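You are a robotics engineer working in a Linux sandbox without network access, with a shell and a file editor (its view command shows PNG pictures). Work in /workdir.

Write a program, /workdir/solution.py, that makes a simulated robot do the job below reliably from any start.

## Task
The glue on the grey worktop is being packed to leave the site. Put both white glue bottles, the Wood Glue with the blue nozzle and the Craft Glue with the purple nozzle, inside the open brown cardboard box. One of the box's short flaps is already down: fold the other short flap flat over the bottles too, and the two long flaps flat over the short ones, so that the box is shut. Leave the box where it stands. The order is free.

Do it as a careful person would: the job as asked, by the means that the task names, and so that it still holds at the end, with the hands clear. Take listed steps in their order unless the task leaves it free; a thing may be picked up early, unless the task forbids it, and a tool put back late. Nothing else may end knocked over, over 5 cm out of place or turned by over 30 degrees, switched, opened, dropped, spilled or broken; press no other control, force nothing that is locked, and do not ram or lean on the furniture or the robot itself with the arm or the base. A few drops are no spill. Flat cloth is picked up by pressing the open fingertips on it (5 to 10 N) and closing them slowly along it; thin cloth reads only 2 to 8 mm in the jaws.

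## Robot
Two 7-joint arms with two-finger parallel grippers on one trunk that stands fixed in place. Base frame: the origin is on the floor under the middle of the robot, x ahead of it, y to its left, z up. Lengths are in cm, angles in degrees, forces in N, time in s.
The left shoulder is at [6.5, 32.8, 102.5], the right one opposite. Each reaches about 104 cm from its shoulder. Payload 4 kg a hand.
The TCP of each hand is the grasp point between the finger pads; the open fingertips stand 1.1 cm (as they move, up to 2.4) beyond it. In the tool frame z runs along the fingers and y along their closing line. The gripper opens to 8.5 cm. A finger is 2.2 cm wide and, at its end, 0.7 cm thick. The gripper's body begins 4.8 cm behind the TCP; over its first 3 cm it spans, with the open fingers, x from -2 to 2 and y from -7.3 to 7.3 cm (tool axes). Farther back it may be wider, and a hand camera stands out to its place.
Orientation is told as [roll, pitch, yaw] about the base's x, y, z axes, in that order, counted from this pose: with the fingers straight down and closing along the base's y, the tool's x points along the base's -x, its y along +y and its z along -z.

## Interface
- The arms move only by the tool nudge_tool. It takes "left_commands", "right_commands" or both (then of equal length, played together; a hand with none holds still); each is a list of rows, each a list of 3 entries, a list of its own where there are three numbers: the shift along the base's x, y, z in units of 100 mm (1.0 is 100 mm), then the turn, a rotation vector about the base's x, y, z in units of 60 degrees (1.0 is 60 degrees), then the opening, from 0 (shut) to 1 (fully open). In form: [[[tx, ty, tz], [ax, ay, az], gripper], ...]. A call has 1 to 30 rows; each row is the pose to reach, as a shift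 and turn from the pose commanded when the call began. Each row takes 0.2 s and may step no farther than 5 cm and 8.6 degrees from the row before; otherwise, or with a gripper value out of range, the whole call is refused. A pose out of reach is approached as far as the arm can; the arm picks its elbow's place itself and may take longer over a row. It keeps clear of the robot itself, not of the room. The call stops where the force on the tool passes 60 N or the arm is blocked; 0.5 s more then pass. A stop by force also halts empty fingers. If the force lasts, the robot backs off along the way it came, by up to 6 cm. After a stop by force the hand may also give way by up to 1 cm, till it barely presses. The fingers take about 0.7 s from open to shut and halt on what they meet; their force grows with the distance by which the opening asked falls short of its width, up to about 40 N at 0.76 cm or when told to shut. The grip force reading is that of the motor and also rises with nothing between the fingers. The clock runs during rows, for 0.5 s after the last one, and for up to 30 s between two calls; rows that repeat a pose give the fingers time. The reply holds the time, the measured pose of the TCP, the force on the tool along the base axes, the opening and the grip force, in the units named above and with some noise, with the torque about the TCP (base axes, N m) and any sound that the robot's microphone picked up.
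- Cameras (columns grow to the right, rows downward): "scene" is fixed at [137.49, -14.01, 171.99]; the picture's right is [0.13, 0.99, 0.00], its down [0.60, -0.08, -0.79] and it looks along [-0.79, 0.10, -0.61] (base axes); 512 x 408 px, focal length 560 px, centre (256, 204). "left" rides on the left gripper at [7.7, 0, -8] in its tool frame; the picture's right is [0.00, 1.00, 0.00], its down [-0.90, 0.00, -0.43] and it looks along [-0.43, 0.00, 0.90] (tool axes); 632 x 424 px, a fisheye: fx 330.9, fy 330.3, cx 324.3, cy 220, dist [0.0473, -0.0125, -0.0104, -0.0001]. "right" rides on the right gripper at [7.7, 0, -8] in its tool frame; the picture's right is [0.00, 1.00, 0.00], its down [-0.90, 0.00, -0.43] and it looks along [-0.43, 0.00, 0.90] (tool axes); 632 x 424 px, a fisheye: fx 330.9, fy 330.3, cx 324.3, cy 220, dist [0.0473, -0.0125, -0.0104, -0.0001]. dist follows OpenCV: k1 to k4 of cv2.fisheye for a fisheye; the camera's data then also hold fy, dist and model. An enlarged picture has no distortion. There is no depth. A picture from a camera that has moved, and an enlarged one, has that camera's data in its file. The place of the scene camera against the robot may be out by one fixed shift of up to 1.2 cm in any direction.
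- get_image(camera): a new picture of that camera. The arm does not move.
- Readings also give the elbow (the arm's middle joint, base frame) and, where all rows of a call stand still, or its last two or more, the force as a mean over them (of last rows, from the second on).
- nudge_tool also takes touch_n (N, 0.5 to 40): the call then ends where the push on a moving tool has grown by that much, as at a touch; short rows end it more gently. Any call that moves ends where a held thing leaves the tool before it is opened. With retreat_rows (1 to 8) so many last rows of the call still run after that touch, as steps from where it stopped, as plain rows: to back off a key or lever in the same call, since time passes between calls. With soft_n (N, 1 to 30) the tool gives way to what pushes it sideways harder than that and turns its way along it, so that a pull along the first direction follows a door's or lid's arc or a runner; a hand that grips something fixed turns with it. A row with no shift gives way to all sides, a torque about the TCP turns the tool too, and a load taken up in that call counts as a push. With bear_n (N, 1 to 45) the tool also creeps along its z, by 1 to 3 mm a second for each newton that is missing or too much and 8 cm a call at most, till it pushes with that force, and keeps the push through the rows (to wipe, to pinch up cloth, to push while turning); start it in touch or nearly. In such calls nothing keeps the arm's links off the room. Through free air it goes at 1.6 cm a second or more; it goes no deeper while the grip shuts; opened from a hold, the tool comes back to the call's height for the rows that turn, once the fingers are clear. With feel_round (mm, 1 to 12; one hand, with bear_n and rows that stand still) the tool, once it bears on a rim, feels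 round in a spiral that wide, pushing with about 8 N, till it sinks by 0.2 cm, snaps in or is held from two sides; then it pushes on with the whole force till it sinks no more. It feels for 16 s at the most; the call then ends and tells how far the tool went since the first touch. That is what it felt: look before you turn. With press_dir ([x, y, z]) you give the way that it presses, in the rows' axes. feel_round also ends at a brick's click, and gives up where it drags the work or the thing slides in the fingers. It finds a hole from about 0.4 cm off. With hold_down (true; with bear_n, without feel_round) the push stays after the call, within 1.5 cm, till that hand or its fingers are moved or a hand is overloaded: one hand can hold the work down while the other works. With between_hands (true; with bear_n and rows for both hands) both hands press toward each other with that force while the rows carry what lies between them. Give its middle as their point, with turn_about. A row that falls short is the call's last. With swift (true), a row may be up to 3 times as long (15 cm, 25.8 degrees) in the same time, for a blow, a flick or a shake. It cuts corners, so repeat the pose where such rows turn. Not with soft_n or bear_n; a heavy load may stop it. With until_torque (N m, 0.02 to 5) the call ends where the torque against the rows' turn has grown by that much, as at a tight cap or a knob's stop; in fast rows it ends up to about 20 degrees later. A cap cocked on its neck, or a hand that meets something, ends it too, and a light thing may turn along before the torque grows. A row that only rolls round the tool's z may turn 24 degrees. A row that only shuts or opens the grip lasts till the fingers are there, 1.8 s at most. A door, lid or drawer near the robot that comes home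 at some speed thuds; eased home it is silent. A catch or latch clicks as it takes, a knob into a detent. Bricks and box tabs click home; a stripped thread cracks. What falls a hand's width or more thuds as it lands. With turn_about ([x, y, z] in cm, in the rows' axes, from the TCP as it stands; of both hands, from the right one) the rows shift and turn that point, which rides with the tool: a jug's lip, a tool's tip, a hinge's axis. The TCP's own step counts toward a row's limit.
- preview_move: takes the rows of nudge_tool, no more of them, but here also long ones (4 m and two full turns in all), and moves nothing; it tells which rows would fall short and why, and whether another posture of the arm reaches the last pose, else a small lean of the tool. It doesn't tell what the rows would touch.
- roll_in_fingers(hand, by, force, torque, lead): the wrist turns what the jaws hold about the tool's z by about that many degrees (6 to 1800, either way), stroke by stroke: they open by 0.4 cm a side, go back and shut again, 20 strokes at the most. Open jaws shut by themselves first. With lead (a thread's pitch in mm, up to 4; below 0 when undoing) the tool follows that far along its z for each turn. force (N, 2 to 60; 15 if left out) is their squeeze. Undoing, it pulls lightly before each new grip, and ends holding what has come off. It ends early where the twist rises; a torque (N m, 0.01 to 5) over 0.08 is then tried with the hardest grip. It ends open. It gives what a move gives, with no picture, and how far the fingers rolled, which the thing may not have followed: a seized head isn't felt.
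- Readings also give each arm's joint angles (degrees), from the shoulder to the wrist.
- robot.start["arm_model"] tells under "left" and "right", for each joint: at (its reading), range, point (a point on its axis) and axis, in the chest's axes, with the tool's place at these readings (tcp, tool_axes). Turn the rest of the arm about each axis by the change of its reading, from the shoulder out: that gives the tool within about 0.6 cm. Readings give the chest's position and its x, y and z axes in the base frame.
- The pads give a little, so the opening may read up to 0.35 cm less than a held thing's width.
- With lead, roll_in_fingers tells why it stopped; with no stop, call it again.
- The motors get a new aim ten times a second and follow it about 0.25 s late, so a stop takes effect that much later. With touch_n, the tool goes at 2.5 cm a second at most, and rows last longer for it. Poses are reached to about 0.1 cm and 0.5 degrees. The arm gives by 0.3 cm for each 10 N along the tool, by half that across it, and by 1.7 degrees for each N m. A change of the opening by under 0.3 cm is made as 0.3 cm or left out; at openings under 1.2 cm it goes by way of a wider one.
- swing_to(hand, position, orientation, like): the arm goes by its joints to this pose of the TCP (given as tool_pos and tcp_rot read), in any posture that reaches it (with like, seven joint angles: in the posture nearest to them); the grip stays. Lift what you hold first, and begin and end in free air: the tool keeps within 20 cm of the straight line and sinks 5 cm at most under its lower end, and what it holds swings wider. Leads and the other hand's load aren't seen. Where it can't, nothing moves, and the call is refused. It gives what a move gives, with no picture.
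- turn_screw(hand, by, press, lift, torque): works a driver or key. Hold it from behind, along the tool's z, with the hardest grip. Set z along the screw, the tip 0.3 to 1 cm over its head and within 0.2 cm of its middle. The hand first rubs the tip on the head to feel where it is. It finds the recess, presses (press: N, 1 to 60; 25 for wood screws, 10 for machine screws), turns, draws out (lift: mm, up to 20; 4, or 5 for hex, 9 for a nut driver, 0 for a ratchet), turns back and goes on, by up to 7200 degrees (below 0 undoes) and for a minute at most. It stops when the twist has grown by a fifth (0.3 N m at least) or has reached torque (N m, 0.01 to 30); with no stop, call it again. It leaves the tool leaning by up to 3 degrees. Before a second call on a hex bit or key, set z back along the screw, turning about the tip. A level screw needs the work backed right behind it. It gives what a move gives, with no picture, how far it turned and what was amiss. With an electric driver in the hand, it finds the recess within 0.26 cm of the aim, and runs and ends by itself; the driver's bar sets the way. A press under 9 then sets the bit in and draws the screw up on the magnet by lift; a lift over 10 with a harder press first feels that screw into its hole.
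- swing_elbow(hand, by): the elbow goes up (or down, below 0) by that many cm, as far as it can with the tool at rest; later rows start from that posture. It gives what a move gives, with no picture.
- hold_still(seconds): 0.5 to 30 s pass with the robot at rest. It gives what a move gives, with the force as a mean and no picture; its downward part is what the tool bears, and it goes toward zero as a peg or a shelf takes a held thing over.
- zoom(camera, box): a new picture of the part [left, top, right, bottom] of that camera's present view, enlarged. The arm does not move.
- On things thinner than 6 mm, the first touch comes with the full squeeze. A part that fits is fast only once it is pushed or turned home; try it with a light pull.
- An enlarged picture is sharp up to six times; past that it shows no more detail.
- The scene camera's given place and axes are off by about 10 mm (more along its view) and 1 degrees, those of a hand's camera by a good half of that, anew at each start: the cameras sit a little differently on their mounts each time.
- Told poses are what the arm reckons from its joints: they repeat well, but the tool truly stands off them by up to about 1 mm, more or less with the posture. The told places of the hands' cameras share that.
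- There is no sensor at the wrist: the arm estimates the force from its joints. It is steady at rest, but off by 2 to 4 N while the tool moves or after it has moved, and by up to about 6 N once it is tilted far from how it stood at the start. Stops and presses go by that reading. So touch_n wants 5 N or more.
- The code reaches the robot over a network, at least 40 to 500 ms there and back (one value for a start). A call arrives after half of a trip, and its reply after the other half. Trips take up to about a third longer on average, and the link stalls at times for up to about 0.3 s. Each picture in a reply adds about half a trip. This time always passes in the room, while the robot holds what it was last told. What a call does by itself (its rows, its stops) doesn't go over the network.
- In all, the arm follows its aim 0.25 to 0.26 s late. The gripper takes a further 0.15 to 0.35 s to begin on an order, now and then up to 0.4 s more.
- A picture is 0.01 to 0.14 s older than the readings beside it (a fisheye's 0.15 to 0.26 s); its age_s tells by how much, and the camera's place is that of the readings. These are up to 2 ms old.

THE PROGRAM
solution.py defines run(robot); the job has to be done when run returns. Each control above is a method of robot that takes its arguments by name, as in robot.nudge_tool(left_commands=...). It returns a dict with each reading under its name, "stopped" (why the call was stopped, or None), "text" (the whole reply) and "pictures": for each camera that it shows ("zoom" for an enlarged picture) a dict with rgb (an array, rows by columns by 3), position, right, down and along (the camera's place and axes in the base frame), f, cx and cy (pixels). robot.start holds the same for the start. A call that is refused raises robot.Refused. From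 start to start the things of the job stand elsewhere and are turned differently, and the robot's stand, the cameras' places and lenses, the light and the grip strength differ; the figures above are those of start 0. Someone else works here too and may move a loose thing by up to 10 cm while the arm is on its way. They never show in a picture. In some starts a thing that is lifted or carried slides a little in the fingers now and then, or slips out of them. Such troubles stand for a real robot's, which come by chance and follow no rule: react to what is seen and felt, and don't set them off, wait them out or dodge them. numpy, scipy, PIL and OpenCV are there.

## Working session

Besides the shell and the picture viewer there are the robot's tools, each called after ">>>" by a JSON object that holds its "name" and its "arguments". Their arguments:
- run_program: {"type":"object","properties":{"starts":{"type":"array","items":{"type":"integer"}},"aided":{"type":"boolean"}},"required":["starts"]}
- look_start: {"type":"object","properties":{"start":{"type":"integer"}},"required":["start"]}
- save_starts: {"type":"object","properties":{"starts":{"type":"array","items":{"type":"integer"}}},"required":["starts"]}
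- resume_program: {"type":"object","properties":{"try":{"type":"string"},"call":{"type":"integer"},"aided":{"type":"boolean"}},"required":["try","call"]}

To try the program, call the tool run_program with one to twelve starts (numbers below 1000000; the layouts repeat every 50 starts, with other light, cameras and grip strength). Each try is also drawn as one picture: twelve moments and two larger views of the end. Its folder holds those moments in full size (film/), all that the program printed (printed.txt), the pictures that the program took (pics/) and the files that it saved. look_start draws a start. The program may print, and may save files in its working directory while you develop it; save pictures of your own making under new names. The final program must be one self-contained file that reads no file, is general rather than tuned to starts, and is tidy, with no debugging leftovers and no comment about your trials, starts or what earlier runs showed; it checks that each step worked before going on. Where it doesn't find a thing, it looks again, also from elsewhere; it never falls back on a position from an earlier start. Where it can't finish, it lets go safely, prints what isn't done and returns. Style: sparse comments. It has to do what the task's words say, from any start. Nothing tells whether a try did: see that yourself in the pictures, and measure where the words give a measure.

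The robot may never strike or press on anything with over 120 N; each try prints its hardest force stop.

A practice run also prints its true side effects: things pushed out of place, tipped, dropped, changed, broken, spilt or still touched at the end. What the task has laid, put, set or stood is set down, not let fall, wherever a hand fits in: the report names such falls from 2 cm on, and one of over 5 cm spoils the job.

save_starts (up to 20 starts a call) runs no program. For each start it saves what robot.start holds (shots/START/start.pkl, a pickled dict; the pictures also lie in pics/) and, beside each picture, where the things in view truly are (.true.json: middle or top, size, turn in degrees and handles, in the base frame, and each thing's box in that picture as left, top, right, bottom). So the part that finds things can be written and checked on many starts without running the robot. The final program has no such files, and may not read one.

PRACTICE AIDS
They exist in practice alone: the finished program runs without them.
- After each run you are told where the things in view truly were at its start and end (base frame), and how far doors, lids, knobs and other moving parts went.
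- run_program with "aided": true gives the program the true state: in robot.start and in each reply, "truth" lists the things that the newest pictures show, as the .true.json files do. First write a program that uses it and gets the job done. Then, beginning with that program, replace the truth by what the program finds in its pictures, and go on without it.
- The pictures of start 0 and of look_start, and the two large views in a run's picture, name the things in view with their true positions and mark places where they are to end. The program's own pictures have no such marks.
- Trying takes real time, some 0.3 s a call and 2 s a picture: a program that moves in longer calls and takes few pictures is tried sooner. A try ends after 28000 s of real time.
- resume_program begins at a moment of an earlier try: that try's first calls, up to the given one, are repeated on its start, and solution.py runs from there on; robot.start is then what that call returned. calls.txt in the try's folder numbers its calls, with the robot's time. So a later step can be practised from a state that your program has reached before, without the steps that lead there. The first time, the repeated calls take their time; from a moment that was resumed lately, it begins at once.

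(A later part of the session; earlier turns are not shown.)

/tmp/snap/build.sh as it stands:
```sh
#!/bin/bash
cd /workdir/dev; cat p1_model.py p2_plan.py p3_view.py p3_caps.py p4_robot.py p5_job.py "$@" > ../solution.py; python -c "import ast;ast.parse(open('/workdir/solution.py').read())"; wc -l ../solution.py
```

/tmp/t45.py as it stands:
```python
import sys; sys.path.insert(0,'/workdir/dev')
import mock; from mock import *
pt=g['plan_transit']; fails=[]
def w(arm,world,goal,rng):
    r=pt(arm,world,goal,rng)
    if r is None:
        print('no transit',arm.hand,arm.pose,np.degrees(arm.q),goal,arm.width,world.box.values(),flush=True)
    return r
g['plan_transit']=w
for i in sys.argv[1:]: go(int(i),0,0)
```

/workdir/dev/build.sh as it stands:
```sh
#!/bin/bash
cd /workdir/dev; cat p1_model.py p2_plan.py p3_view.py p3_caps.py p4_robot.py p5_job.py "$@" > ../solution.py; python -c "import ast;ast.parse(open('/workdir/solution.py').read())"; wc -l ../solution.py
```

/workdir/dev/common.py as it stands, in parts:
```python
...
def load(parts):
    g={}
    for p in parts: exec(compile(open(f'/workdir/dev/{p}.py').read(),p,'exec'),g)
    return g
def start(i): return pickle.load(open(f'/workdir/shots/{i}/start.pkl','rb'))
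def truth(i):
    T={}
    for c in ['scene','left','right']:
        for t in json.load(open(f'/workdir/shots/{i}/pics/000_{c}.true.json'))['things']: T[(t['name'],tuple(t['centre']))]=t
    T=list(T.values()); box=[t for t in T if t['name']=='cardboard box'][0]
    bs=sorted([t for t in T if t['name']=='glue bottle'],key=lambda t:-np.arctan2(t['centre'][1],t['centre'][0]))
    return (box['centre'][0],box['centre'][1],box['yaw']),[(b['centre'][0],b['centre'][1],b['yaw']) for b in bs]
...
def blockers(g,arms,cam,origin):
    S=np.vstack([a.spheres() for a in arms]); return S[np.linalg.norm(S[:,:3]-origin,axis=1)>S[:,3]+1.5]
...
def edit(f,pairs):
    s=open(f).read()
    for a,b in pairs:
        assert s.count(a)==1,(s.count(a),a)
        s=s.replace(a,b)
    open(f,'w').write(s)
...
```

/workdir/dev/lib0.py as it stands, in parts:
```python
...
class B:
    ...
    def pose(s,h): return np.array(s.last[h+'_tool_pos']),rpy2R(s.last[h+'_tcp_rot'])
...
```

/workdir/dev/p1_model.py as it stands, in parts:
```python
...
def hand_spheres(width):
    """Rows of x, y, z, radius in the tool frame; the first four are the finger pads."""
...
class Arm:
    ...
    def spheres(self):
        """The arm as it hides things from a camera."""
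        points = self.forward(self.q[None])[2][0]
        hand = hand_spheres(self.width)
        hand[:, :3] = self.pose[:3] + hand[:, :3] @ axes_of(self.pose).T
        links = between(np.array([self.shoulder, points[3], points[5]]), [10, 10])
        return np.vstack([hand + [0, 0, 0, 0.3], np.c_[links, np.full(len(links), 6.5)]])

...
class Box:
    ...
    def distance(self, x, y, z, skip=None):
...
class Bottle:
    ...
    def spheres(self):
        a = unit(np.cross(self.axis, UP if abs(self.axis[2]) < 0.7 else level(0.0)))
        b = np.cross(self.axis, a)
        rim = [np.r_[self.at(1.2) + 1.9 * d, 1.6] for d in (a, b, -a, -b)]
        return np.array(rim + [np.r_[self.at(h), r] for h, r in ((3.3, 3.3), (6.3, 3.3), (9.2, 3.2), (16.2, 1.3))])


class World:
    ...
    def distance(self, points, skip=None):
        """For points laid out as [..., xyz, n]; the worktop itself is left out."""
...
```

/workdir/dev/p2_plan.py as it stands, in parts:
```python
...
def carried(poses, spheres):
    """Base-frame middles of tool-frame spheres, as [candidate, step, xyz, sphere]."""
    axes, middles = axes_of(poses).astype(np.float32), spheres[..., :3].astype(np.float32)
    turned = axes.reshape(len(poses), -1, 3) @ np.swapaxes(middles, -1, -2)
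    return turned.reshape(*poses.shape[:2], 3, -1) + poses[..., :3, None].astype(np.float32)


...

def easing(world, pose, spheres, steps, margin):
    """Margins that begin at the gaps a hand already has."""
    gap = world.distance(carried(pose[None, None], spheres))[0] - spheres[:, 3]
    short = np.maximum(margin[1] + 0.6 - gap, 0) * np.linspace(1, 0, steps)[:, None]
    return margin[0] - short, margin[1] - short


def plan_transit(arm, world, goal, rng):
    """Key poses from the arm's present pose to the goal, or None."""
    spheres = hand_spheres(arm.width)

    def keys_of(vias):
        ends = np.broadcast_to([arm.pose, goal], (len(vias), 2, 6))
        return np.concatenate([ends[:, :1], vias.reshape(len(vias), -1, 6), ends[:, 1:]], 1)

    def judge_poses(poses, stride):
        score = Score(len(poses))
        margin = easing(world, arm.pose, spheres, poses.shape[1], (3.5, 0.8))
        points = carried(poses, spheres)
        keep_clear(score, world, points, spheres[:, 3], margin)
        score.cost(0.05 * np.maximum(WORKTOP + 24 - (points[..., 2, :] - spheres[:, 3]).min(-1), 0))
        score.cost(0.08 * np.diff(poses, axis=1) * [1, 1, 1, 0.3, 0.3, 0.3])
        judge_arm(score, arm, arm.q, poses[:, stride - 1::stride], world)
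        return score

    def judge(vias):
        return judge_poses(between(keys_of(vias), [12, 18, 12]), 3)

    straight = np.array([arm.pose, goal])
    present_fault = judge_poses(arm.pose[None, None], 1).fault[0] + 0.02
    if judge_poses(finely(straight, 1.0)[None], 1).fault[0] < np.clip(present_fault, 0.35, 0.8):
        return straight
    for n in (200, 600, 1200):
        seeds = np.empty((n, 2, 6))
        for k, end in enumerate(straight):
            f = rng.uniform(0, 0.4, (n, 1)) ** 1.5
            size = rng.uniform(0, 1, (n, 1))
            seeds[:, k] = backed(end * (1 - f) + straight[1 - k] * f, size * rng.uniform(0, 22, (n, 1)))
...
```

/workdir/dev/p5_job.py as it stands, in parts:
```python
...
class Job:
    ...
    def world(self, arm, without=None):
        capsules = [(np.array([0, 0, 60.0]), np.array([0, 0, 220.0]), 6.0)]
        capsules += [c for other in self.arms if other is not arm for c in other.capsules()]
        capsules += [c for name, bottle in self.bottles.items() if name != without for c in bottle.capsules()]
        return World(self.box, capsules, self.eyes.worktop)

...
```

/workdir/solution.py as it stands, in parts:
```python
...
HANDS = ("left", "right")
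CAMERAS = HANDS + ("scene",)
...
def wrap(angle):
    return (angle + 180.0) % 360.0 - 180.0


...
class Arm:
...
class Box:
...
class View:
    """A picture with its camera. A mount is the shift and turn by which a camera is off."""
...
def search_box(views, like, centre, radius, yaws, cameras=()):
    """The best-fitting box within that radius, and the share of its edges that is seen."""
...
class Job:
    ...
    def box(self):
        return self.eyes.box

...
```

```bash
cd /workdir/dev; python - <<'E'
from common import *
edit('p2_plan.py',[
('''def easing(world, pose, spheres, steps, margin):
    """Margins that begin at the gaps a hand already has."""
    gap = world.distance(carried(pose[None, None], spheres))[0] - spheres[:, 3]
    short = np.maximum(margin[1] + 0.6 - gap, 0) * np.linspace(1, 0, steps)[:, None]
    return margin[0] - short, margin[1] - short
''','''def easing(world, ends, spheres, steps, margin):
    """Margins along a path that begin and end at the gaps which the hand has there."""
    gaps = world.distance(carried(ends[None], spheres))[0] - spheres[:, 3]
    progress = np.linspace(0, 1, steps)
    short = np.c_[1 - progress, progress ** 4] @ np.maximum(margin[1] + 0.6 - gaps, 0)
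    return margin[0] - short, margin[1] - short
'''),
('''    spheres = hand_spheres(arm.width)

    def keys_of(vias):
        ends = np.broadcast_to([arm.pose, goal], (len(vias), 2, 6))
''','''    spheres, straight = hand_spheres(arm.width), np.array([arm.pose, goal])

    def keys_of(vias):
        ends = np.broadcast_to(straight, (len(vias), 2, 6))
'''),
("easing(world, arm.pose, spheres,","easing(world, straight, spheres,"),
('''    straight = np.array([arm.pose, goal])
    present''','''    present''')])
E
python /tmp/t45.py 45 & python /tmp/t45.py 32; wait
```

```text
32 ok 290s/53 Wl:3/0.50 Cr:6/0.78 f1r>58:0/0.00 f0l*>-20:3/0.70 f0 f2 f1
45 ok 268s/60 Wl:3/0.33 Cl:3/0.37 f1l>58:0/0.01 f0l*>-20:10/0.73 f0 f2 f1
```

```bash
cd /workdir/dev; cat > t_find.py <<'E'
from common import *
g=load(['p1_model','p2_plan','p3_view','p3_caps']); globals().update(g)
out=[]
for i in map(int,sys.argv[1:]):
    s=start(i); arms=[Arm(s,h) for h in HANDS]; M={c:np.zeros(6) for c in CAMERAS}; p=s['pictures']['scene']
    v=View(p,'scene',M,blockers(g,arms,'scene',p['position'])); sh,box=search_box([v],Box(0,0,0),(55,0),70,np.arange(0,360,10.),['scene']); b,_=truth(i)
    e=np.hypot(*(box.origin[:2]-b[:2])); y=abs(wrap(box.yaw-b[2])); out.append('%d:%.2f%s'%(i,sh,'' if e<4 and y<5 else '(BAD %.0f %.0f)'%(e,y)))
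print(' '.join(out))
E
python t_find.py $(seq 0 24) & python t_find.py $(seq 25 49); wait; ./build.sh debug.py; cd /tmp; python -c "import runpy; runpy.run_path('/workdir/solution.py')"
```

```text
0:0.85 1:0.88 2:0.85 3:0.86 4:0.88 5:0.88 6:0.78 7:0.79 8:0.80 9:0.83 10:0.86 11:0.87 12:0.77 13:0.90 14:0.90 15:0.86 16:0.88 17:0.86 18:0.89 19:0.86 20:0.89 21:0.89 22:0.87 23:0.84 24:0.89
25:0.85 26:0.88 27:0.81 28:0.90 29:0.86 30:0.81 31:0.87 32:0.84 33:0.89 34:0.91 35:0.86 36:0.88 37:0.86 38:0.84 39:0.77 40:0.88 41:0.88 42:0.82 43:0.87 44:0.82 45:0.83 46:0.82 47:0.85 48:0.89 49:0.83
2093 ../solution.py
```

>>> {"name": "run_program", "arguments": {"starts": [132,135,145,142,143,181,137,146,117,125,140,122], "aided": true}}

```text
start 132: the program ran to its end; ended at 409 s after 163 calls; force stops 0; side effects: none; picture: runs/017_start132/film.png
truly, at the start (base frame, cm): glue bottle middle [77.5, 43.7, 98.7], turned -86.0 degrees; cardboard box middle [68.0, 16.9, 101.3], turned 11.0 degrees; glue bottle middle [67.4, -43.6, 98.7], turned 99.0 degrees; cardboard box right flap middle [89.7, 21.1, 118.7], turned to 30.1 degrees (shut -90.0, open 60.0); cardboard box back flap middle [64.5, 35.1, 118.0], turned to 45.2 degrees (shut -90.0, open 60.0); cardboard box front flap middle [71.5, -1.3, 118.0], turned to 45.2 degrees (shut -90.0, open 60.0); cardboard box left flap middle [56.4, 14.6, 112.7], turned to -90.0 degrees (shut -90.0, open 60.0)
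truly, at the end (base frame, cm): cardboard box middle [68.0, 16.9, 101.3], turned 11.0 degrees; cardboard box back flap middle [66.7, 23.7, 113.2], turned to -90.0 degrees (shut -90.0, open 60.0); cardboard box front flap middle [69.3, 10.1, 113.2], turned to -90.0 degrees (shut -90.0, open 60.0); cardboard box left flap middle [56.4, 14.6, 112.7], turned to -90.0 degrees (shut -90.0, open 60.0)
truly, parts that move: cardboard box right flap turns from -90 (shut) to 60 (open) degrees: 30.1 at the start, -90 to 30.2 on the way, -90 at the end; cardboard box back flap turns from -90 (shut) to 60 (open) degrees: 45.2 at the start, -90 to 59.9 on the way, -90 at the end; cardboard box front flap turns from -90 (shut) to 60 (open) degrees: 45.2 at the start, -90 to 45.6 on the way, -90 at the end; cardboard box left flap turns from -90 (shut) to 60 (open) degrees: -90 at the start, -90 to -90 on the way, -90 at the end; cordless brad nailer safety nose slides from 0 (shut) to 8 (open) mm: -0 at the start, -0 to -0 on the way, -0 at the end; cordless glue gun trigger slides from 0 (shut) to 16 (open) mm: -0 at the start, -0 to -0 on the way, -0 at the end; cordless glue gun switch slides from 0 (shut) to 12 (open) mm: 0 at the start, 0 to 0 on the way, 0 at the end; cordless glue gun stick slides from 0 (shut) to 55 (open) mm: -0 at the start, -0 to -0 on the way, -0 at the end
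Both bottles are in the box and it is shut.
409s/1186s Wl:3/0.49 | Cr:6/0.81 | f1r>58:0.00 | f0l*>-20:0.70 | f0l>-90:0.28 | f2r>-90:0.09 | f1l>-90:0.14

start 135: the program ran to its end; ended at 477 s after 166 calls; force stops 0; side effects: none; picture: runs/017_start135/film.png
truly, at the start (base frame, cm): glue bottle middle [72.7, 48.7, 98.7], turned -44.0 degrees; cardboard box middle [65.1, 21.4, 101.3], turned -1.0 degrees; glue bottle middle [67.3, -21.0, 98.7], turned -59.0 degrees; cardboard box right flap middle [87.2, 20.9, 118.7], turned to 30.1 degrees (shut -90.0, open 60.0); cardboard box back flap middle [65.6, 39.9, 118.0], turned to 45.2 degrees (shut -90.0, open 60.0); cardboard box front flap middle [64.6, 2.9, 118.0], turned to 45.2 degrees (shut -90.0, open 60.0); cardboard box left flap middle [53.3, 21.7, 112.7], turned to -90.0 degrees (shut -90.0, open 60.0)
truly, at the end (base frame, cm): cardboard box middle [65.1, 21.4, 101.3], turned -1.0 degrees; cardboard box right flap middle [77.0, 21.1, 112.7], turned to -90.0 degrees (shut -90.0, open 60.0); cardboard box back flap middle [65.3, 28.3, 113.2], turned to -90.0 degrees (shut -90.0, open 60.0); cardboard box front flap middle [65.0, 14.5, 113.2], turned to -90.0 degrees (shut -90.0, open 60.0); cardboard box left flap middle [53.3, 21.7, 112.7], turned to -90.0 degrees (shut -90.0, open 60.0)
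truly, parts that move: cardboard box right flap turns from -90 (shut) to 60 (open) degrees: 30.1 at the start, -90 to 30.2 on the way, -90 at the end; cardboard box back flap turns from -90 (shut) to 60 (open) degrees: 45.2 at the start, -90 to 60 on the way, -90 at the end; cardboard box front flap turns from -90 (shut) to 60 (open) degrees: 45.2 at the start, -90 to 60 on the way, -90 at the end; cardboard box left flap turns from -90 (shut) to 60 (open) degrees: -90 at the start, -90 to -90 on the way, -90 at the end; cordless brad nailer safety nose slides from 0 (shut) to 8 (open) mm: -0 at the start, -0 to -0 on the way, -0 at the end; cordless glue gun trigger slides from 0 (shut) to 16 (open) mm: -0 at the start, -0 to -0 on the way, -0 at the end; cordless glue gun switch slides from 0 (shut) to 12 (open) mm: 0 at the start, 0 to 0 on the way, 0 at the end; cordless glue gun stick slides from 0 (shut) to 55 (open) mm: -0 at the start, -0 to -0 on the way, -0 at the end
Both bottles are in the box and it is shut.
477s/1337s Wl:3/0.36 | Cl:3/0.73 | f1r>58:0.01 | f2l>58:0.00 | f0r*>-20:0.69 | f0l>-90:0.35 | f2r>-90:0.07 | f1l>-90:0.13

start 145: the program ran to its end; ended at 410 s after 157 calls; force stops 0; side effects: none; picture: runs/017_start145/film.png
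truly, at the start (base frame, cm): glue bottle middle [63.0, 54.8, 98.7], turned 12.0 degrees; cardboard box middle [65.0, 25.6, 101.3], turned 3.0 degrees; glue bottle middle [60.3, -31.3, 98.7], turned 28.0 degrees; cardboard box right flap middle [87.1, 26.8, 118.7], turned to 30.1 degrees (shut -90.0, open 60.0); cardboard box back flap middle [64.0, 44.1, 118.0], turned to 45.2 degrees (shut -90.0, open 60.0); cardboard box front flap middle [66.0, 7.1, 118.0], turned to 45.2 degrees (shut -90.0, open 60.0)
truly, at the end (base frame, cm): cardboard box middle [65.0, 25.6, 101.3], turned 3.0 degrees; cardboard box right flap middle [76.8, 26.2, 112.7], turned to -90.0 degrees (shut -90.0, open 60.0); cardboard box back flap middle [64.6, 32.5, 113.2], turned to -90.0 degrees (shut -90.0, open 60.0); cardboard box front flap middle [65.4, 18.7, 113.2], turned to -90.0 degrees (shut -90.0, open 60.0); cardboard box left flap middle [53.2, 25.0, 112.7], turned to -90.0 degrees (shut -90.0, open 60.0)
truly, parts that move: cardboard box right flap turns from -90 (shut) to 60 (open) degrees: 30.1 at the start, -90 to 30.2 on the way, -90 at the end; cardboard box back flap turns from -90 (shut) to 60 (open) degrees: 45.2 at the start, -90 to 60 on the way, -90 at the end; cardboard box front flap turns from -90 (shut) to 60 (open) degrees: 45.2 at the start, -90 to 45.6 on the way, -90 at the end; cardboard box left flap turns from -90 (shut) to 60 (open) degrees: -90 at the start, -90 to -90 on the way, -90 at the end; cordless brad nailer safety nose slides from 0 (shut) to 8 (open) mm: -0 at the start, -0 to -0 on the way, -0 at the end; cordless glue gun trigger slides from 0 (shut) to 16 (open) mm: -0 at the start, -0 to -0 on the way, -0 at the end; cordless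 glue gun switch slides from 0 (shut) to 12 (open) mm: 0 at the start, 0 to 0 on the way, 0 at the end; cordless brad nailer trigger slides from 0 (shut) to 7 (open) mm: -0 at the start, -0 to -0 on the way, -0 at the end
Both bottles are in the box and it is shut.
410s/1163s Wl:3/0.36 | Cl:3/0.35 | f1r>58:0.00 | f0l*>-20:0.76 | f0l>-90:0.32 | f2r>-90:0.09 | f1l>-90:0.11

start 142: the program ran to its end; ended at 387 s after 161 calls; force stops 0; side effects: none; picture: runs/017_start142/film.png
truly, at the start (base frame, cm): glue bottle middle [82.1, 45.7, 98.7], turned -107.0 degrees; cardboard box middle [62.1, 10.5, 101.3], turned -5.0 degrees; glue bottle middle [68.4, -38.5, 98.7], turned 38.0 degrees; cardboard box right flap middle [84.2, 8.6, 118.7], turned to 30.1 degrees (shut -90.0, open 60.0); cardboard box back flap middle [63.7, 29.0, 118.0], turned to 45.2 degrees (shut -90.0, open 60.0); cardboard box front flap middle [60.5, -8.0, 118.0], turned to 45.2 degrees (shut -90.0, open 60.0); cardboard box left flap middle [50.3, 11.5, 112.7], turned to -90.0 degrees (shut -90.0, open 60.0)
truly, at the end (base frame, cm): cardboard box middle [62.1, 10.5, 101.3], turned -5.0 degrees; cardboard box right flap middle [73.9, 9.5, 112.7], turned to -90.0 degrees (shut -90.0, open 60.0); cardboard box back flap middle [62.7, 17.4, 113.2], turned to -90.0 degrees (shut -90.0, open 60.0); cardboard box front flap middle [61.5, 3.6, 113.2], turned to -90.0 degrees (shut -90.0, open 60.0); cardboard box left flap middle [50.3, 11.5, 112.7], turned to -90.0 degrees (shut -90.0, open 60.0)
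truly, parts that move: cardboard box right flap turns from -90 (shut) to 60 (open) degrees: 30.1 at the start, -90 to 30.1 on the way, -90 at the end; cardboard box back flap turns from -90 (shut) to 60 (open) degrees: 45.2 at the start, -90 to 45.7 on the way, -90 at the end; cardboard box front flap turns from -90 (shut) to 60 (open) degrees: 45.2 at the start, -90 to 45.5 on the way, -90 at the end; cardboard box left flap turns from -90 (shut) to 60 (open) degrees: -90 at the start, -90 to -90 on the way, -90 at the end; cordless brad nailer safety nose slides from 0 (shut) to 8 (open) mm: -0 at the start, -0 to -0 on the way, -0 at the end; cordless glue gun trigger slides from 0 (shut) to 16 (open) mm: -0 at the start, -0 to -0 on the way, -0 at the end; cordless glue gun switch slides from 0 (shut) to 12 (open) mm: 0 at the start, 0 to 0 on the way, 0 at the end; cordless glue gun stick slides from 0 (shut) to 55 (open) mm: -0 at the start, -0 to -0 on the way, -0 at the end
Both bottles are in the box and it is shut.
387s/1148s Wl:3/0.34 | Cr:2/0.28 | f0r*>-20:0.70 | BOX 1 [ 62.3  10.5  -4.8 -20.   45.2  44.8 -90. ] > [ 62.3  10.5  -4.8 -87.5  45.2  44.8 -90. ] true [62.1, 10.5] -5.0 [-17.8, 45.4, 45.4, -90.0] | settled [ 62.3  10.5  -4.8 -20.   45.2  44.8 -90. ] false alarms 1 | f0l>-90:0.30 | f2r>-90:0.02 | f1l>-90:0.11

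start 143: the program ran to its end; ended at 509 s after 173 calls; force stops 0; side effects: none; picture: runs/017_start143/film.png
truly, at the start (base frame, cm): glue bottle middle [80.8, 38.3, 98.7], turned 57.0 degrees; cardboard box middle [68.4, 8.7, 101.3], turned 9.0 degrees; glue bottle middle [77.3, -24.6, 98.7], turned -42.0 degrees; cardboard box right flap middle [90.3, 12.1, 118.7], turned to 30.1 degrees (shut -90.0, open 60.0); cardboard box back flap middle [65.5, 27.0, 118.0], turned to 45.2 degrees (shut -90.0, open 60.0); cardboard box front flap middle [71.3, -9.6, 118.0], turned to 45.2 degrees (shut -90.0, open 60.0); cardboard box left flap middle [56.7, 6.9, 112.7], turned to -90.0 degrees (shut -90.0, open 60.0)
truly, at the end (base frame, cm): cardboard box middle [68.4, 8.7, 101.3], turned 9.0 degrees; cardboard box right flap middle [80.1, 10.5, 112.7], turned to -90.0 degrees (shut -90.0, open 60.0); cardboard box back flap middle [67.3, 15.5, 113.2], turned to -90.0 degrees (shut -90.0, open 60.0); cardboard box front flap middle [69.5, 1.9, 113.2], turned to -90.0 degrees (shut -90.0, open 60.0)
truly, parts that move: cardboard box right flap turns from -90 (shut) to 60 (open) degrees: 30.1 at the start, -90 to 30.2 on the way, -90 at the end; cardboard box back flap turns from -90 (shut) to 60 (open) degrees: 45.2 at the start, -90 to 59.5 on the way, -90 at the end; cardboard box front flap turns from -90 (shut) to 60 (open) degrees: 45.2 at the start, -90 to 45.8 on the way, -90 at the end; cardboard box left flap turns from -90 (shut) to 60 (open) degrees: -90 at the start, -90 to -90 on the way, -90 at the end; cordless glue gun trigger slides from 0 (shut) to 16 (open) mm: -0 at the start, -0 to -0 on the way, -0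 at the end; cordless brad nailer safety nose slides from 0 (shut) to 8 (open) mm: -0 at the start, -0 to -0 on the way, -0 at the end; cordless glue gun switch slides from 0 (shut) to 12 (open) mm: 0 at the start, 0 to 0 on the way, 0 at the end; sealant gun rod slides from 0 (shut) to 135 (open) mm: 0 at the start, 0 to 0 on the way, 0 at the end
Both bottles are in the box and it is shut.
508s/1373s Wl:3/0.35 | Cr:3/0.54 | f1r>58:0.00 | f0l*>-20:0.58 | BOX 1 [ 68.6   8.6   9.2 -20.   58.   44.4 -90. ] > [ 68.6   8.6   9.2 -90.   58.   44.4 -90. ] true [68.4, 8.7] 9.0 [-19.1, 59.3, 45.5] | settled [ 68.6   8.6   9.2 -20.   58.   44.4 -90. ] false alarms 1 | f0l>-90:0.28 | f1l>-90:0.10 | f2r>-90:0.06

start 181: the program ran to its end; ended at 491 s after 207 calls; force stops 0; side effects: none; picture: runs/017_start181/film.png
truly, at the start (base frame, cm): glue bottle middle [63.2, 26.6, 98.7], turned -75.0 degrees; cardboard box middle [83.0, 5.0, 101.3], turned 180.0 degrees; glue bottle middle [74.4, -21.6, 98.7], turned 148.0 degrees; cardboard box right flap middle [60.9, 5.0, 118.7], turned to 30.1 degrees (shut -90.0, open 60.0); cardboard box back flap middle [83.0, -13.5, 118.0], turned to 45.2 degrees (shut -90.0, open 60.0); cardboard box front flap middle [83.0, 23.5, 118.0], turned to 45.2 degrees (shut -90.0, open 60.0)
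truly, at the end (base frame, cm): cardboard box middle [83.0, 5.0, 101.3], turned 180.0 degrees; cardboard box right flap middle [71.2, 5.0, 112.7], turned to -90.0 degrees (shut -90.0, open 60.0); cardboard box back flap middle [83.0, -1.9, 113.2], turned to -90.0 degrees (shut -90.0, open 60.0); cardboard box front flap middle [83.0, 11.9, 113.2], turned to -90.0 degrees (shut -90.0, open 60.0)
truly, parts that move: cardboard box right flap turns from -90 (shut) to 60 (open) degrees: 30.1 at the start, -90 to 30.1 on the way, -90 at the end; cardboard box back flap turns from -90 (shut) to 60 (open) degrees: 45.2 at the start, -90 to 45.4 on the way, -90 at the end; cardboard box front flap turns from -90 (shut) to 60 (open) degrees: 45.2 at the start, -90 to 45.5 on the way, -90 at the end; cardboard box left flap turns from -90 (shut) to 60 (open) degrees: -90 at the start, -90 to -90 on the way, -90 at the end; sealant gun trigger slides from 0 (shut) to 28 (open) mm: -0 at the start, -0 to -0 on the way, -0 at the end; moisture meter switch slides from 0 (shut) to 12 (open) mm: 0 at the start, 0 to 0 on the way, 0 at the end; sealant gun rod slides from 0 (shut) to 135 (open) mm: 0 at the start, 0 to 0 on the way, 0 at the end; cordless glue gun switch slides from 0 (shut) to 12 (open) mm: 0 at the start, 0 to 0 on the way, 0 at the end
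Both bottles are in the box and it is shut.
491s/1361s Wl:10/0.72 | Cr:6/0.77 | STOP stopped in row 12 (right hand): the held thing left the tool; the commanded pose is now the measured one call 85 | FALL C [ 9 30 32] | located Craft Glue True [ 94.  -23.   92.2][100  -4   0] | Cr-DRAG:1/0.11 | located Craft Glue True [ 72.8 -27.5  92.1][100  -2   0] | Cr-up-STAGE:2/0.05 | Cr:5/0.75 | f0r>-90:0.02 | f1r>-90:0.53 | f2l>-90:0.16

start 137: the program ran to its end; ended at 606 s after 277 calls; force stops 0; side effects: none; picture: runs/017_start137/film.png
truly, at the start (base frame, cm): glue bottle middle [80.0, 24.9, 98.7], turned 53.0 degrees; cardboard box middle [83.0, 0.0, 101.3], turned 180.0 degrees; glue bottle middle [62.7, -30.1, 98.7], turned 118.0 degrees; cardboard box right flap middle [60.9, 0.0, 118.7], turned to 30.1 degrees (shut -90.0, open 60.0); cardboard box back flap middle [83.0, -18.5, 118.0], turned to 45.2 degrees (shut -90.0, open 60.0); cardboard box front flap middle [83.0, 18.5, 118.0], turned to 45.2 degrees (shut -90.0, open 60.0)
truly, at the end (base frame, cm): cardboard box middle [83.0, 0.0, 101.3], turned -180.0 degrees; cardboard box right flap middle [71.2, 0.0, 112.7], turned to -90.0 degrees (shut -90.0, open 60.0); cardboard box back flap middle [83.0, -6.9, 113.2], turned to -90.0 degrees (shut -90.0, open 60.0); cardboard box front flap middle [83.0, 6.9, 113.2], turned to -90.0 degrees (shut -90.0, open 60.0)
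truly, parts that move: cardboard box right flap turns from -90 (shut) to 60 (open) degrees: 30.1 at the start, -90 to 30.1 on the way, -90 at the end; cardboard box back flap turns from -90 (shut) to 60 (open) degrees: 45.2 at the start, -90 to 45.4 on the way, -90 at the end; cardboard box front flap turns from -90 (shut) to 60 (open) degrees: 45.2 at the start, -90 to 45.6 on the way, -90 at the end; cardboard box left flap turns from -90 (shut) to 60 (open) degrees: -90 at the start, -90 to -90 on the way, -90 at the end; sealant gun trigger slides from 0 (shut) to 28 (open) mm: -0 at the start, -0 to -0 on the way, -0 at the end; sealant gun rod slides from 0 (shut) to 135 (open) mm: 0 at the start, 0 to 0 on the way, 0 at the end; cordless glue gun trigger slides from 0 (shut) to 16 (open) mm: -0 at the start, -0 to -0 on the way, -0 at the end; cordless glue gun switch slides from 0 (shut) to 12 (open) mm: 0 at the start, 0 to 0 on the way, 0 at the end
Both bottles are in the box and it is shut.
605s/1700s Cr:4/0.68 | Wl:6/0.74 | STOP stopped in row 8 (left hand): the held thing left the tool; the commanded pose is now the measured one call 83 | FALL W [  6 -32  10] | Wl:5/0.61 | TROUBLE the Wood Glue was gripped badly call 103 | STOP stopped in row 1 (left hand): the held thing left the tool; the commanded pose is now the measured one call 104 | GONE W [ 78.8  29.4 106.5] pic 45 | FALL W [  4 -29   2] | Wl:5/0.60 | STOP stopped in row 4 (left hand): the held thing left the tool; the commanded pose is now the measured one call 132 | FALL W [  9 -36  18] | located Wood Glue True [89.1 31.9 92.3][ 95 -32   0] | Wl-DRAG:1/0.01 | located Wood Glue True [72.5 31.3 92.1][ 94 -33   0] | Wl-up-STAGE:2/0.07 | Wl:5/0.57 | STOP stopped in row 3 (left hand): the held thing left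 the tool; the commanded pose is now the measured one call 198 | TROUBLE the Wood Glue was gripped badly call 199 | GONE W [ 71.5  32.2 106.6] pic 84 | FALL W [ 11 -32   3] | Wl:5/0.57 | f0r>-90:0.01 | f1r>-90:0.15 | f2l>-90:0.53

start 146: the program ran to its end; ended at 335 s after 135 calls; force stops 0; side effects: none; picture: runs/017_start146/film.png
truly, at the start (base frame, cm): glue bottle middle [60.8, 24.3, 98.7], turned 61.0 degrees; cardboard box middle [83.0, 5.0, 101.3], turned 180.0 degrees; glue bottle middle [67.7, -21.1, 98.7], turned 116.0 degrees; cardboard box right flap middle [60.9, 5.0, 118.7], turned to 30.1 degrees (shut -90.0, open 60.0); cardboard box back flap middle [83.0, -13.5, 118.0], turned to 45.2 degrees (shut -90.0, open 60.0); cardboard box front flap middle [83.0, 23.5, 118.0], turned to 45.2 degrees (shut -90.0, open 60.0)
truly, at the end (base frame, cm): cardboard box middle [83.0, 5.0, 101.3], turned 180.0 degrees; cardboard box right flap middle [71.1, 5.0, 112.7], turned to -90.0 degrees (shut -90.0, open 60.0); cardboard box back flap middle [83.0, -1.9, 113.2], turned to -90.0 degrees (shut -90.0, open 60.0); cardboard box front flap middle [83.0, 11.9, 113.2], turned to -90.0 degrees (shut -90.0, open 60.0)
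truly, parts that move: cardboard box right flap turns from -90 (shut) to 60 (open) degrees: 30.1 at the start, -90 to 30.1 on the way, -90 at the end; cardboard box back flap turns from -90 (shut) to 60 (open) degrees: 45.2 at the start, -90 to 45.4 on the way, -90 at the end; cardboard box front flap turns from -90 (shut) to 60 (open) degrees: 45.2 at the start, -90 to 45.6 on the way, -90 at the end; cardboard box left flap turns from -90 (shut) to 60 (open) degrees: -90 at the start, -90 to -90 on the way, -90 at the end; sealant gun trigger slides from 0 (shut) to 28 (open) mm: -0 at the start, -0 to -0 on the way, -0 at the end; cordless glue gun trigger slides from 0 (shut) to 16 (open) mm: -0 at the start, -0 to -0 on the way, -0 at the end; cordless glue gun switch slides from 0 (shut) to 12 (open) mm: 0 at the start, 0 to 0 on the way, 0 at the end; sealant gun rod slides from 0 (shut) to 135 (open) mm: 0 at the start, 0 to 0 on the way, 0 at the end
Both bottles are in the box and it is shut.
335s/944s Wl:9/0.69 | Cr:5/0.70 | f0l>-90:0.01 | f1r>-90:0.52 | f2l>-90:0.17

start 117: the program ran to its end; ended at 467 s after 208 calls; force stops 0; side effects: none; picture: runs/017_start117/film.png
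truly, at the start (base frame, cm): glue bottle middle [90.5, -21.5, 98.7], turned 22.0 degrees; cardboard box middle [59.8, -33.0, 101.3], turned 51.0 degrees; glue bottle middle [7.9, -74.7, 98.7], turned 158.0 degrees; cardboard box right flap middle [73.6, -15.7, 118.7], turned to 30.1 degrees (shut -90.0, open 60.0); cardboard box back flap middle [45.3, -21.4, 118.0], turned to 45.2 degrees (shut -90.0, open 60.0); cardboard box front flap middle [74.3, -44.5, 118.0], turned to 45.2 degrees (shut -90.0, open 60.0); cardboard box left flap middle [52.4, -42.2, 112.7], turned to -90.0 degrees (shut -90.0, open 60.0)
truly, at the end (base frame, cm): glue bottle middle [90.7, -20.5, 98.7], turned 21.0 degrees; cardboard box middle [59.8, -33.0, 101.3], turned 51.0 degrees; glue bottle middle [7.9, -74.7, 98.7], turned 158.0 degrees; cardboard box right flap middle [73.6, -15.7, 118.7], turned to 30.1 degrees (shut -90.0, open 60.0); cardboard box back flap middle [45.3, -21.4, 118.0], turned to 45.2 degrees (shut -90.0, open 60.0); cardboard box front flap middle [74.3, -44.5, 118.0], turned to 45.2 degrees (shut -90.0, open 60.0); cardboard box left flap middle [52.4, -42.2, 112.7], turned to -90.0 degrees (shut -90.0, open 60.0)
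truly, parts that move: cardboard box right flap turns from -90 (shut) to 60 (open) degrees: 30.1 at the start, 30.1 to 30.1 on the way, 30.1 at the end; cardboard box back flap turns from -90 (shut) to 60 (open) degrees: 45.2 at the start, 45.2 to 45.2 on the way, 45.2 at the end; cardboard box front flap turns from -90 (shut) to 60 (open) degrees: 45.2 at the start, 45.2 to 45.2 on the way, 45.2 at the end; cardboard box left flap turns from -90 (shut) to 60 (open) degrees: -90 at the start, -90 to -90 on the way, -90 at the end; moisture meter switch slides from 0 (shut) to 12 (open) mm: 0 at the start, 0 to 0 on the way, 0 at the end; sealant gun trigger slides from 0 (shut) to 28 (open) mm: -0 at the start, -0 to -0 on the way, -0 at the end; sealant gun rod slides from 0 (shut) to 135 (open) mm: 0 at the start, 0 to 0 on the way, 0 at the end; cordless glue gun trigger slides from 0 (shut) to 16 (open) mm: -0 at the start, -0 to -0 on the way, -0 at the end
Stopped: swing_to was refused: it found no way there; nothing moved.
Not done: the Wood Glue is not in the box; the Craft Glue is not in the box; the short flap is not folded flat; the first long flap is not folded flat; the second long flap is not folded flat.
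466s/1240s Wl-STAGE:13/0.85 | STOP stopped in row 5 (left hand): the held thing left the tool; the commanded pose is now the measured one call 58 | FALL W [ 30 -15   8] | Wl-STAGE:10/0.78 | SHORT [ 89.9 -19.4 105.  -42.9  75.4  -0.4] [ 89.9 -19.4 106.9 -42.9  76.5   0. ] [  27.7   67.4    1.6   33.2  104.6  -16.2 -103. ] | SHORT [ 87.8  -2.9 139.8 -25.7  88.7   0.2] [ 87.8  -3.  138.  -25.6  87.8   0. ] [  33.3   42.1   33.4   38.4  115.5  -19.6 -139. ] | TROUBLE no way on with the Wood Glue call 82 | Wr-STAGE:14/0.93 | TROUBLE right arm: no clear way call 91 | Wl-STAGE:12/0.89 | SHORT [ 63.  -20.8 145.1 -23.4  85.7  -0.1] [ 57.8 -24.7 146.8 -24.8  84.7  -0.2] [  80.8   55.9  122.7   48.3   92.8  -49.5 -175.2] | SHORT [ 62.3 -21.3 145.3 -23.9  85.7   0.3] [ 57.8 -24.7 146.8 -24.8  84.7  -0.2] [  81.5   55.8  123.    48.3   93.1  -49.7 -174.9] | TROUBLE no way on with the Wood Glue call 120 | TROUBLE swing_to was refused: it found no way there; nothing moved call 127 | TROUBLE swing_to was refused: it found no way there; nothing moved call 142 | TROUBLE swing_to was refused: it found no way there; nothing moved call 157 | TROUBLE swing_to was refused: it found no way there; nothing moved call 172 | TROUBLE swing_to was refused: it found no way there; nothing moved call 187 | TROUBLE swing_to was refused: it found no way there; nothing moved call 202

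start 125: the program ran to its end; ended at 315 s after 139 calls; force stops 0; side effects: none; picture: runs/017_start125/film.png
truly, at the start (base frame, cm): glue bottle middle [16.7, 71.7, 98.7], turned -43.0 degrees; cardboard box middle [48.3, 48.9, 101.3], turned 157.0 degrees; glue bottle middle [74.8, 6.8, 98.7], turned -150.0 degrees; cardboard box right flap middle [27.9, 57.4, 118.7], turned to 30.1 degrees (shut -90.0, open 60.0); cardboard box back flap middle [41.2, 31.8, 118.0], turned to 45.2 degrees (shut -90.0, open 60.0); cardboard box front flap middle [55.4, 66.0, 118.0], turned to 45.2 degrees (shut -90.0, open 60.0); piece of cornice with a glued bead middle [-1.4, 99.0, 91.7], turned -48.0 degrees
truly, at the end (base frame, cm): cardboard box middle [48.3, 48.9, 101.3], turned 157.0 degrees; cardboard box right flap middle [37.4, 53.4, 112.7], turned to -90.0 degrees (shut -90.0, open 60.0); cardboard box back flap middle [45.6, 42.5, 113.2], turned to -90.0 degrees (shut -90.0, open 60.0); cardboard box front flap middle [50.9, 55.2, 113.2], turned to -90.0 degrees (shut -90.0, open 60.0)
truly, parts that move: cardboard box right flap turns from -90 (shut) to 60 (open) degrees: 30.1 at the start, -90 to 30.1 on the way, -90 at the end; cardboard box back flap turns from -90 (shut) to 60 (open) degrees: 45.2 at the start, -90 to 45.4 on the way, -90 at the end; cardboard box front flap turns from -90 (shut) to 60 (open) degrees: 45.2 at the start, -90 to 45.6 on the way, -90 at the end; cardboard box left flap turns from -90 (shut) to 60 (open) degrees: -90 at the start, -90 to -90 on the way, -90 at the end; sealant gun trigger slides from 0 (shut) to 28 (open) mm: -0 at the start, -0 to -0 on the way, -0 at the end; sealant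 gun rod slides from 0 (shut) to 135 (open) mm: 0 at the start, 0 to 0 on the way, 0 at the end; cordless glue gun trigger slides from 0 (shut) to 16 (open) mm: -0 at the start, -0 to -0 on the way, -0 at the end; cordless glue gun switch slides from 0 (shut) to 12 (open) mm: 0 at the start, 0 to 0 on the way, 0 at the end
Both bottles are in the box and it is shut.
315s/919s Wl:3/0.43 | Cl:6/0.88 | GONE C [ 52.7  52.9 104.7] pic 40 | FALL C [-2 -5  1] | f0l>-90:0.01 | f1l>-90:0.14 | f2l>-90:0.54

start 140: the program ran to its end; ended at 297 s after 134 calls; force stops 0; side effects: none; picture: runs/017_start140/film.png
truly, at the start (base frame, cm): glue bottle middle [55.9, 31.7, 98.7], turned 141.0 degrees; cardboard box middle [78.0, 0.0, 101.3], turned 180.0 degrees; glue bottle middle [64.1, -57.3, 98.7], turned -89.0 degrees; cardboard box right flap middle [55.9, 0.0, 118.7], turned to 30.1 degrees (shut -90.0, open 60.0); cardboard box back flap middle [78.0, -18.5, 118.0], turned to 45.2 degrees (shut -90.0, open 60.0); cardboard box front flap middle [78.0, 18.5, 118.0], turned to 45.2 degrees (shut -90.0, open 60.0)
truly, at the end (base frame, cm): cardboard box middle [78.0, 0.0, 101.3], turned 180.0 degrees; cardboard box right flap middle [66.2, 0.0, 112.7], turned to -90.0 degrees (shut -90.0, open 60.0); cardboard box back flap middle [78.0, -6.9, 113.2], turned to -90.0 degrees (shut -90.0, open 60.0); cardboard box front flap middle [78.0, 6.9, 113.2], turned to -90.0 degrees (shut -90.0, open 60.0)
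truly, parts that move: cardboard box right flap turns from -90 (shut) to 60 (open) degrees: 30.1 at the start, -90 to 30.1 on the way, -90 at the end; cardboard box back flap turns from -90 (shut) to 60 (open) degrees: 45.2 at the start, -90 to 45.4 on the way, -90 at the end; cardboard box front flap turns from -90 (shut) to 60 (open) degrees: 45.2 at the start, -90 to 45.6 on the way, -90 at the end; cordless glue gun trigger slides from 0 (shut) to 16 (open) mm: -0 at the start, -0 to -0 on the way, -0 at the end; cordless brad nailer safety nose slides from 0 (shut) to 8 (open) mm: -0 at the start, -0 to -0 on the way, -0 at the end; cordless glue gun switch slides from 0 (shut) to 12 (open) mm: 0 at the start, 0 to 0 on the way, 0 at the end; cardboard box left flap turns from -90 (shut) to 60 (open) degrees: -90 at the start, -90 to -90 on the way, -90 at the end; sealant gun rod slides from 0 (shut) to 135 (open) mm: 0 at the start, 0 to 0 on the way, 0 at the end
Both bottles are in the box and it is shut.
297s/868s Wl:4/0.45 | Cr:3/0.48 | f0l>-90:0.01 | f1r>-90:0.08 | f2l>-90:0.09

start 122: the program ran to its end; ended at 336 s after 135 calls; force stops 0; side effects: none; picture: runs/017_start122/film.png
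truly, at the start (base frame, cm): glue bottle middle [68.6, 35.3, 98.7], turned -127.0 degrees; cardboard box middle [73.4, 8.6, 101.3], turned -178.0 degrees; glue bottle middle [61.8, -39.3, 98.7], turned 11.0 degrees; cardboard box right flap middle [51.3, 7.7, 118.7], turned to 30.1 degrees (shut -90.0, open 60.0); cardboard box back flap middle [74.1, -9.9, 118.0], turned to 45.2 degrees (shut -90.0, open 60.0); cardboard box front flap middle [72.7, 27.1, 118.0], turned to 45.2 degrees (shut -90.0, open 60.0)
truly, at the end (base frame, cm): cardboard box middle [73.4, 8.6, 101.3], turned -178.0 degrees; cardboard box right flap middle [61.6, 8.1, 112.7], turned to -90.0 degrees (shut -90.0, open 60.0); cardboard box back flap middle [73.7, 1.7, 113.2], turned to -90.0 degrees (shut -90.0, open 60.0); cardboard box front flap middle [73.1, 15.5, 113.2], turned to -90.0 degrees (shut -90.0, open 60.0)
truly, parts that move: cardboard box right flap turns from -90 (shut) to 60 (open) degrees: 30.1 at the start, -90 to 30.1 on the way, -90 at the end; cardboard box back flap turns from -90 (shut) to 60 (open) degrees: 45.2 at the start, -90 to 45.4 on the way, -90 at the end; cardboard box front flap turns from -90 (shut) to 60 (open) degrees: 45.2 at the start, -90 to 45.6 on the way, -90 at the end; cardboard box left flap turns from -90 (shut) to 60 (open) degrees: -90 at the start, -90 to -90 on the way, -90 at the end; sealant gun trigger slides from 0 (shut) to 28 (open) mm: -0 at the start, -0 to -0 on the way, -0 at the end; sealant gun rod slides from 0 (shut) to 135 (open) mm: 0 at the start, 0 to 0 on the way, 0 at the end; moisture meter switch slides from 0 (shut) to 12 (open) mm: 0 at the start, 0 to 0 on the way, 0 at the end
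Both bottles are in the box and it is shut.
335s/967s Wl:4/0.69 | Cr:3/0.39 | f0l>-90:0.00 | f1r>-90:0.08 | f2l>-90:0.07
```

```bash
cd /workdir/runs/017_start117; cut -c1-330 log.txt | head -48; cd /workdir/dev; python - <<'E'
from common import *
import matplotlib
E
python - <<'E'
from common import *
s=start(17); print(s['arm_model']['left']['range'])
S=pickle.load(open('/workdir/runs/017_start117/states.pkl','rb')); print(list(S))
E
```

```text
[3] find_box True [ 58.  -32.9  51.6  30.4  45.   44.8 -90. ] true [59.8, -33.0] 51.0 [30.1, 45.2, 45.2, -90.0]
[56] calibrate True [ 60.  -32.9  51.5  30.1  45.2  44.8 -90. ] true [59.8, -33.0] 51.0 [30.1, 45.2, 45.2, -90.0] [0.89, 0.94, 0.94, 0.92, 0.9, 0.92, 0.93]
[56]   sight W 7 pic 8 0.1[ 85.3 -64.7  92.7][-77  64   0] err[ -1.2 -46.6  -6. ] tilt0/90 yaw22.0/140
[56]   sight C 7 pic 8 0.7[  8.1 -74.9 104.1] err[ 0.2 -0.2  0.1] tilt0/0 yaw158.0/0
[56]   sight C 1 pic 10 0.3[  8.  -74.9 104. ] err[ 0.1 -0.2  0.1] tilt0/0 yaw158.0/0
[63]   sight C 2 pic 13 2.0[  8.  -74.9 104. ] err[ 0.1 -0.2  0.1] tilt0/0 yaw158.0/0
[63] located Craft Glue True [  8.  -74.9 104. ]
[63]   sight W 1 pic 14 0.3[ 90.8 -21.2 104. ] err[0.3 0.3 0.1] tilt0/0 yaw22.0/0
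[73]   sight W 2 pic 17 0.5[ 90.8 -21.7 104. ] err[ 0.3 -0.2  0.1] tilt0/0 yaw22.0/0
[73]   sight W 1 pic 17 0.3[ 90.8 -21.3 104. ] err[0.3 0.2 0.1] tilt0/0 yaw22.0/0
[87]   sight W 2 pic 20 1.6[ 90.7 -21.3 104.1] err[0.2 0.2 0.1] tilt0/0 yaw22.0/0
[87] located Wood Glue True [ 90.7 -21.3 104.1]
[94] Wl-STAGE:13/0.85
[94]  keys call 47 [[ 90 -21 104 -44  82   0] [ 90 -21 107 -44  82   0] [ 85  -5 140 -48  96   0] [ 61 -25 146 -32  85   0] [ 38 -47 128 -39  89   0] [ 40 -55 107 -49  82   0] [ 40 -55 104 -49  82   0]]
[121]   sight W 1 pic 22 1.8[ 90.5 -21.1 104.2] err[-0.   0.4  0.2] tilt0/0 yaw22.0/0
[124]   sight W 1 pic 23 1.9[ 90.6 -21.2 104. ] err[0.1 0.3 0.1] tilt0/0 yaw22.0/0
[125]   sight W 1 pic 24 1.8[ 90.7 -21.3 104. ] err[0.2 0.2 0.1] tilt0/0 yaw22.0/0
[128]  grip 2.91 call 56
[130] STOP stopped in row 5 (left hand): the held thing left the tool; the commanded pose is now the measured one call 58
[134] FALL W [ 30 -15   8]
[134] left W [ 90.1 -18.7 104. ] packed False
[140]   sight W 1 pic 26 0.4[ 90.6 -20.1 104. ] err[ 0.3  0.2 -0.1] tilt0/0 yaw20.0/0
[147]   sight W 2 pic 29 1.8[ 90.5 -20.1 104.1] err[0.2 0.2 0. ] tilt0/0 yaw20.0/0
[147] located Wood Glue True [ 90.5 -20.1 104.1]
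[154] Wl-STAGE:10/0.78
[154]  keys call 69 [[ 90 -20 104 -43  77   0] [ 90 -20 107 -43  77   0] [ 88  -3 138 -26  88   0] [ 59 -24 148 -29  83   0] [ 37 -46 128 -40  84   0] [ 40 -55 107 -47  76   0] [ 40 -55 104 -47  76   0]]
[176]   sight W 1 pic 31 1.8[ 90.4 -20.  104.1] err[0.1 0.3 0. ] tilt0/0 yaw20.0/0
[179]   sight W 1 pic 32 1.8[ 90.5 -20.  104.1] err[0.2 0.3 0. ] tilt0/0 yaw20.0/0
[181]   sight W 1 pic 33 1.8[ 90.5 -20.  104. ] 0.1[ 83.9 -53.7  97.8][45 85 27] err[ 0.2  0.3 -0. ] tilt0/0 yaw20.0/0
[182]  grip 2.89 call 77
[184] SHORT [ 89.9 -19.4 105.  -42.9  75.4  -0.4] [ 89.9 -19.4 106.9 -42.9  76.5   0. ] [  27.7   67.4    1.6   33.2  104.6  -16.2 -103. ]
[192] SHORT [ 87.8  -2.9 139.8 -25.7  88.7   0.2] [ 87.8  -3.  138.  -25.6  87.8   0. ] [  33.3   42.1   33.4   38.4  115.5  -19.6 -139. ]
[194] TROUBLE no way on with the Wood Glue call 82
[208]  lowered to 0.03 w 2.89
[211]   sight W 1 pic 34 1.9[ 90.6 -20.  104.1] 0.2[ 84.9 -65.7  92.3][-58 -82   0] err[0.1 0.3 0. ] tilt0/0 yaw21.0/0
[211] left W [ 90.6 -20.  104.1] packed False
[220] Wr-STAGE:14/0.93
[220]  keys call 90 [[ 90 -19 104 -38  83   0] [ 90 -19 107 -38  83   0] [ 83   1 132 -19 103   0] [ 62 -29 155 -20  86   0] [ 51 -55 137  -1  82   0] [ 46 -61 107   6  83   0] [ 46 -61 104   6  83   0]]
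[239] TROUBLE right arm: no clear way call 91
[239]   sight C 1 pic 37 0.4[  8.1 -74.8 104. ] err[ 0.2 -0.1  0.1] tilt0/0 yaw158.0/0
[249]   sight C 2 pic 40 2.0[  8.  -74.9 104. ] err[ 0.1 -0.2  0.1] tilt0/0 yaw158.0/0
[249] located Craft Glue True [  8.  -74.9 104. ]
[249]   sight W 1 pic 41 0.3[ 90.7 -20.1 104. ] err[ 0.2  0.2 -0. ] tilt0/0 yaw21.0/0
[261]   sight W 2 pic 44 1.7[ 90.7 -20.2 104. ] err[ 0.2  0.1 -0. ] tilt0/0 yaw21.0/0
[261] located Wood Glue True [ 90.7 -20.2 104. ]
[267] Wl-STAGE:12/0.89
[267]  keys call 106 [[ 90 -20 104 -44  78   0] [ 90 -20 107 -44  78   0] [ 88  -2 138 -17  90   0] [ 58 -25 147 -25  85   0] [ 36 -40 136 -36  87   0] [ 40 -55 107 -48  78   0] [ 40 -55 104 -48  78   0]]
[291]   sight W 1 pic 46 1.8[ 90.6 -19.9 104.1] err[0.1 0.4 0.1] tilt0/0 yaw21.0/0
[[-175.0, 175.0], [-126.0, 126.0], [-175.0, 175.0], [2.0, 145.0], [-175.0, 175.0], [-117.0, 117.0], [-175.0, 175.0]]
[26, 47, 60, 69, 87, 90, 91, 106, 126, 127, 142, 157, 172, 187]Traceback (most recent call last):
  File "<stdin>", line 2, in <module>
ModuleNotFoundError: No module named 'matplotlib'
```

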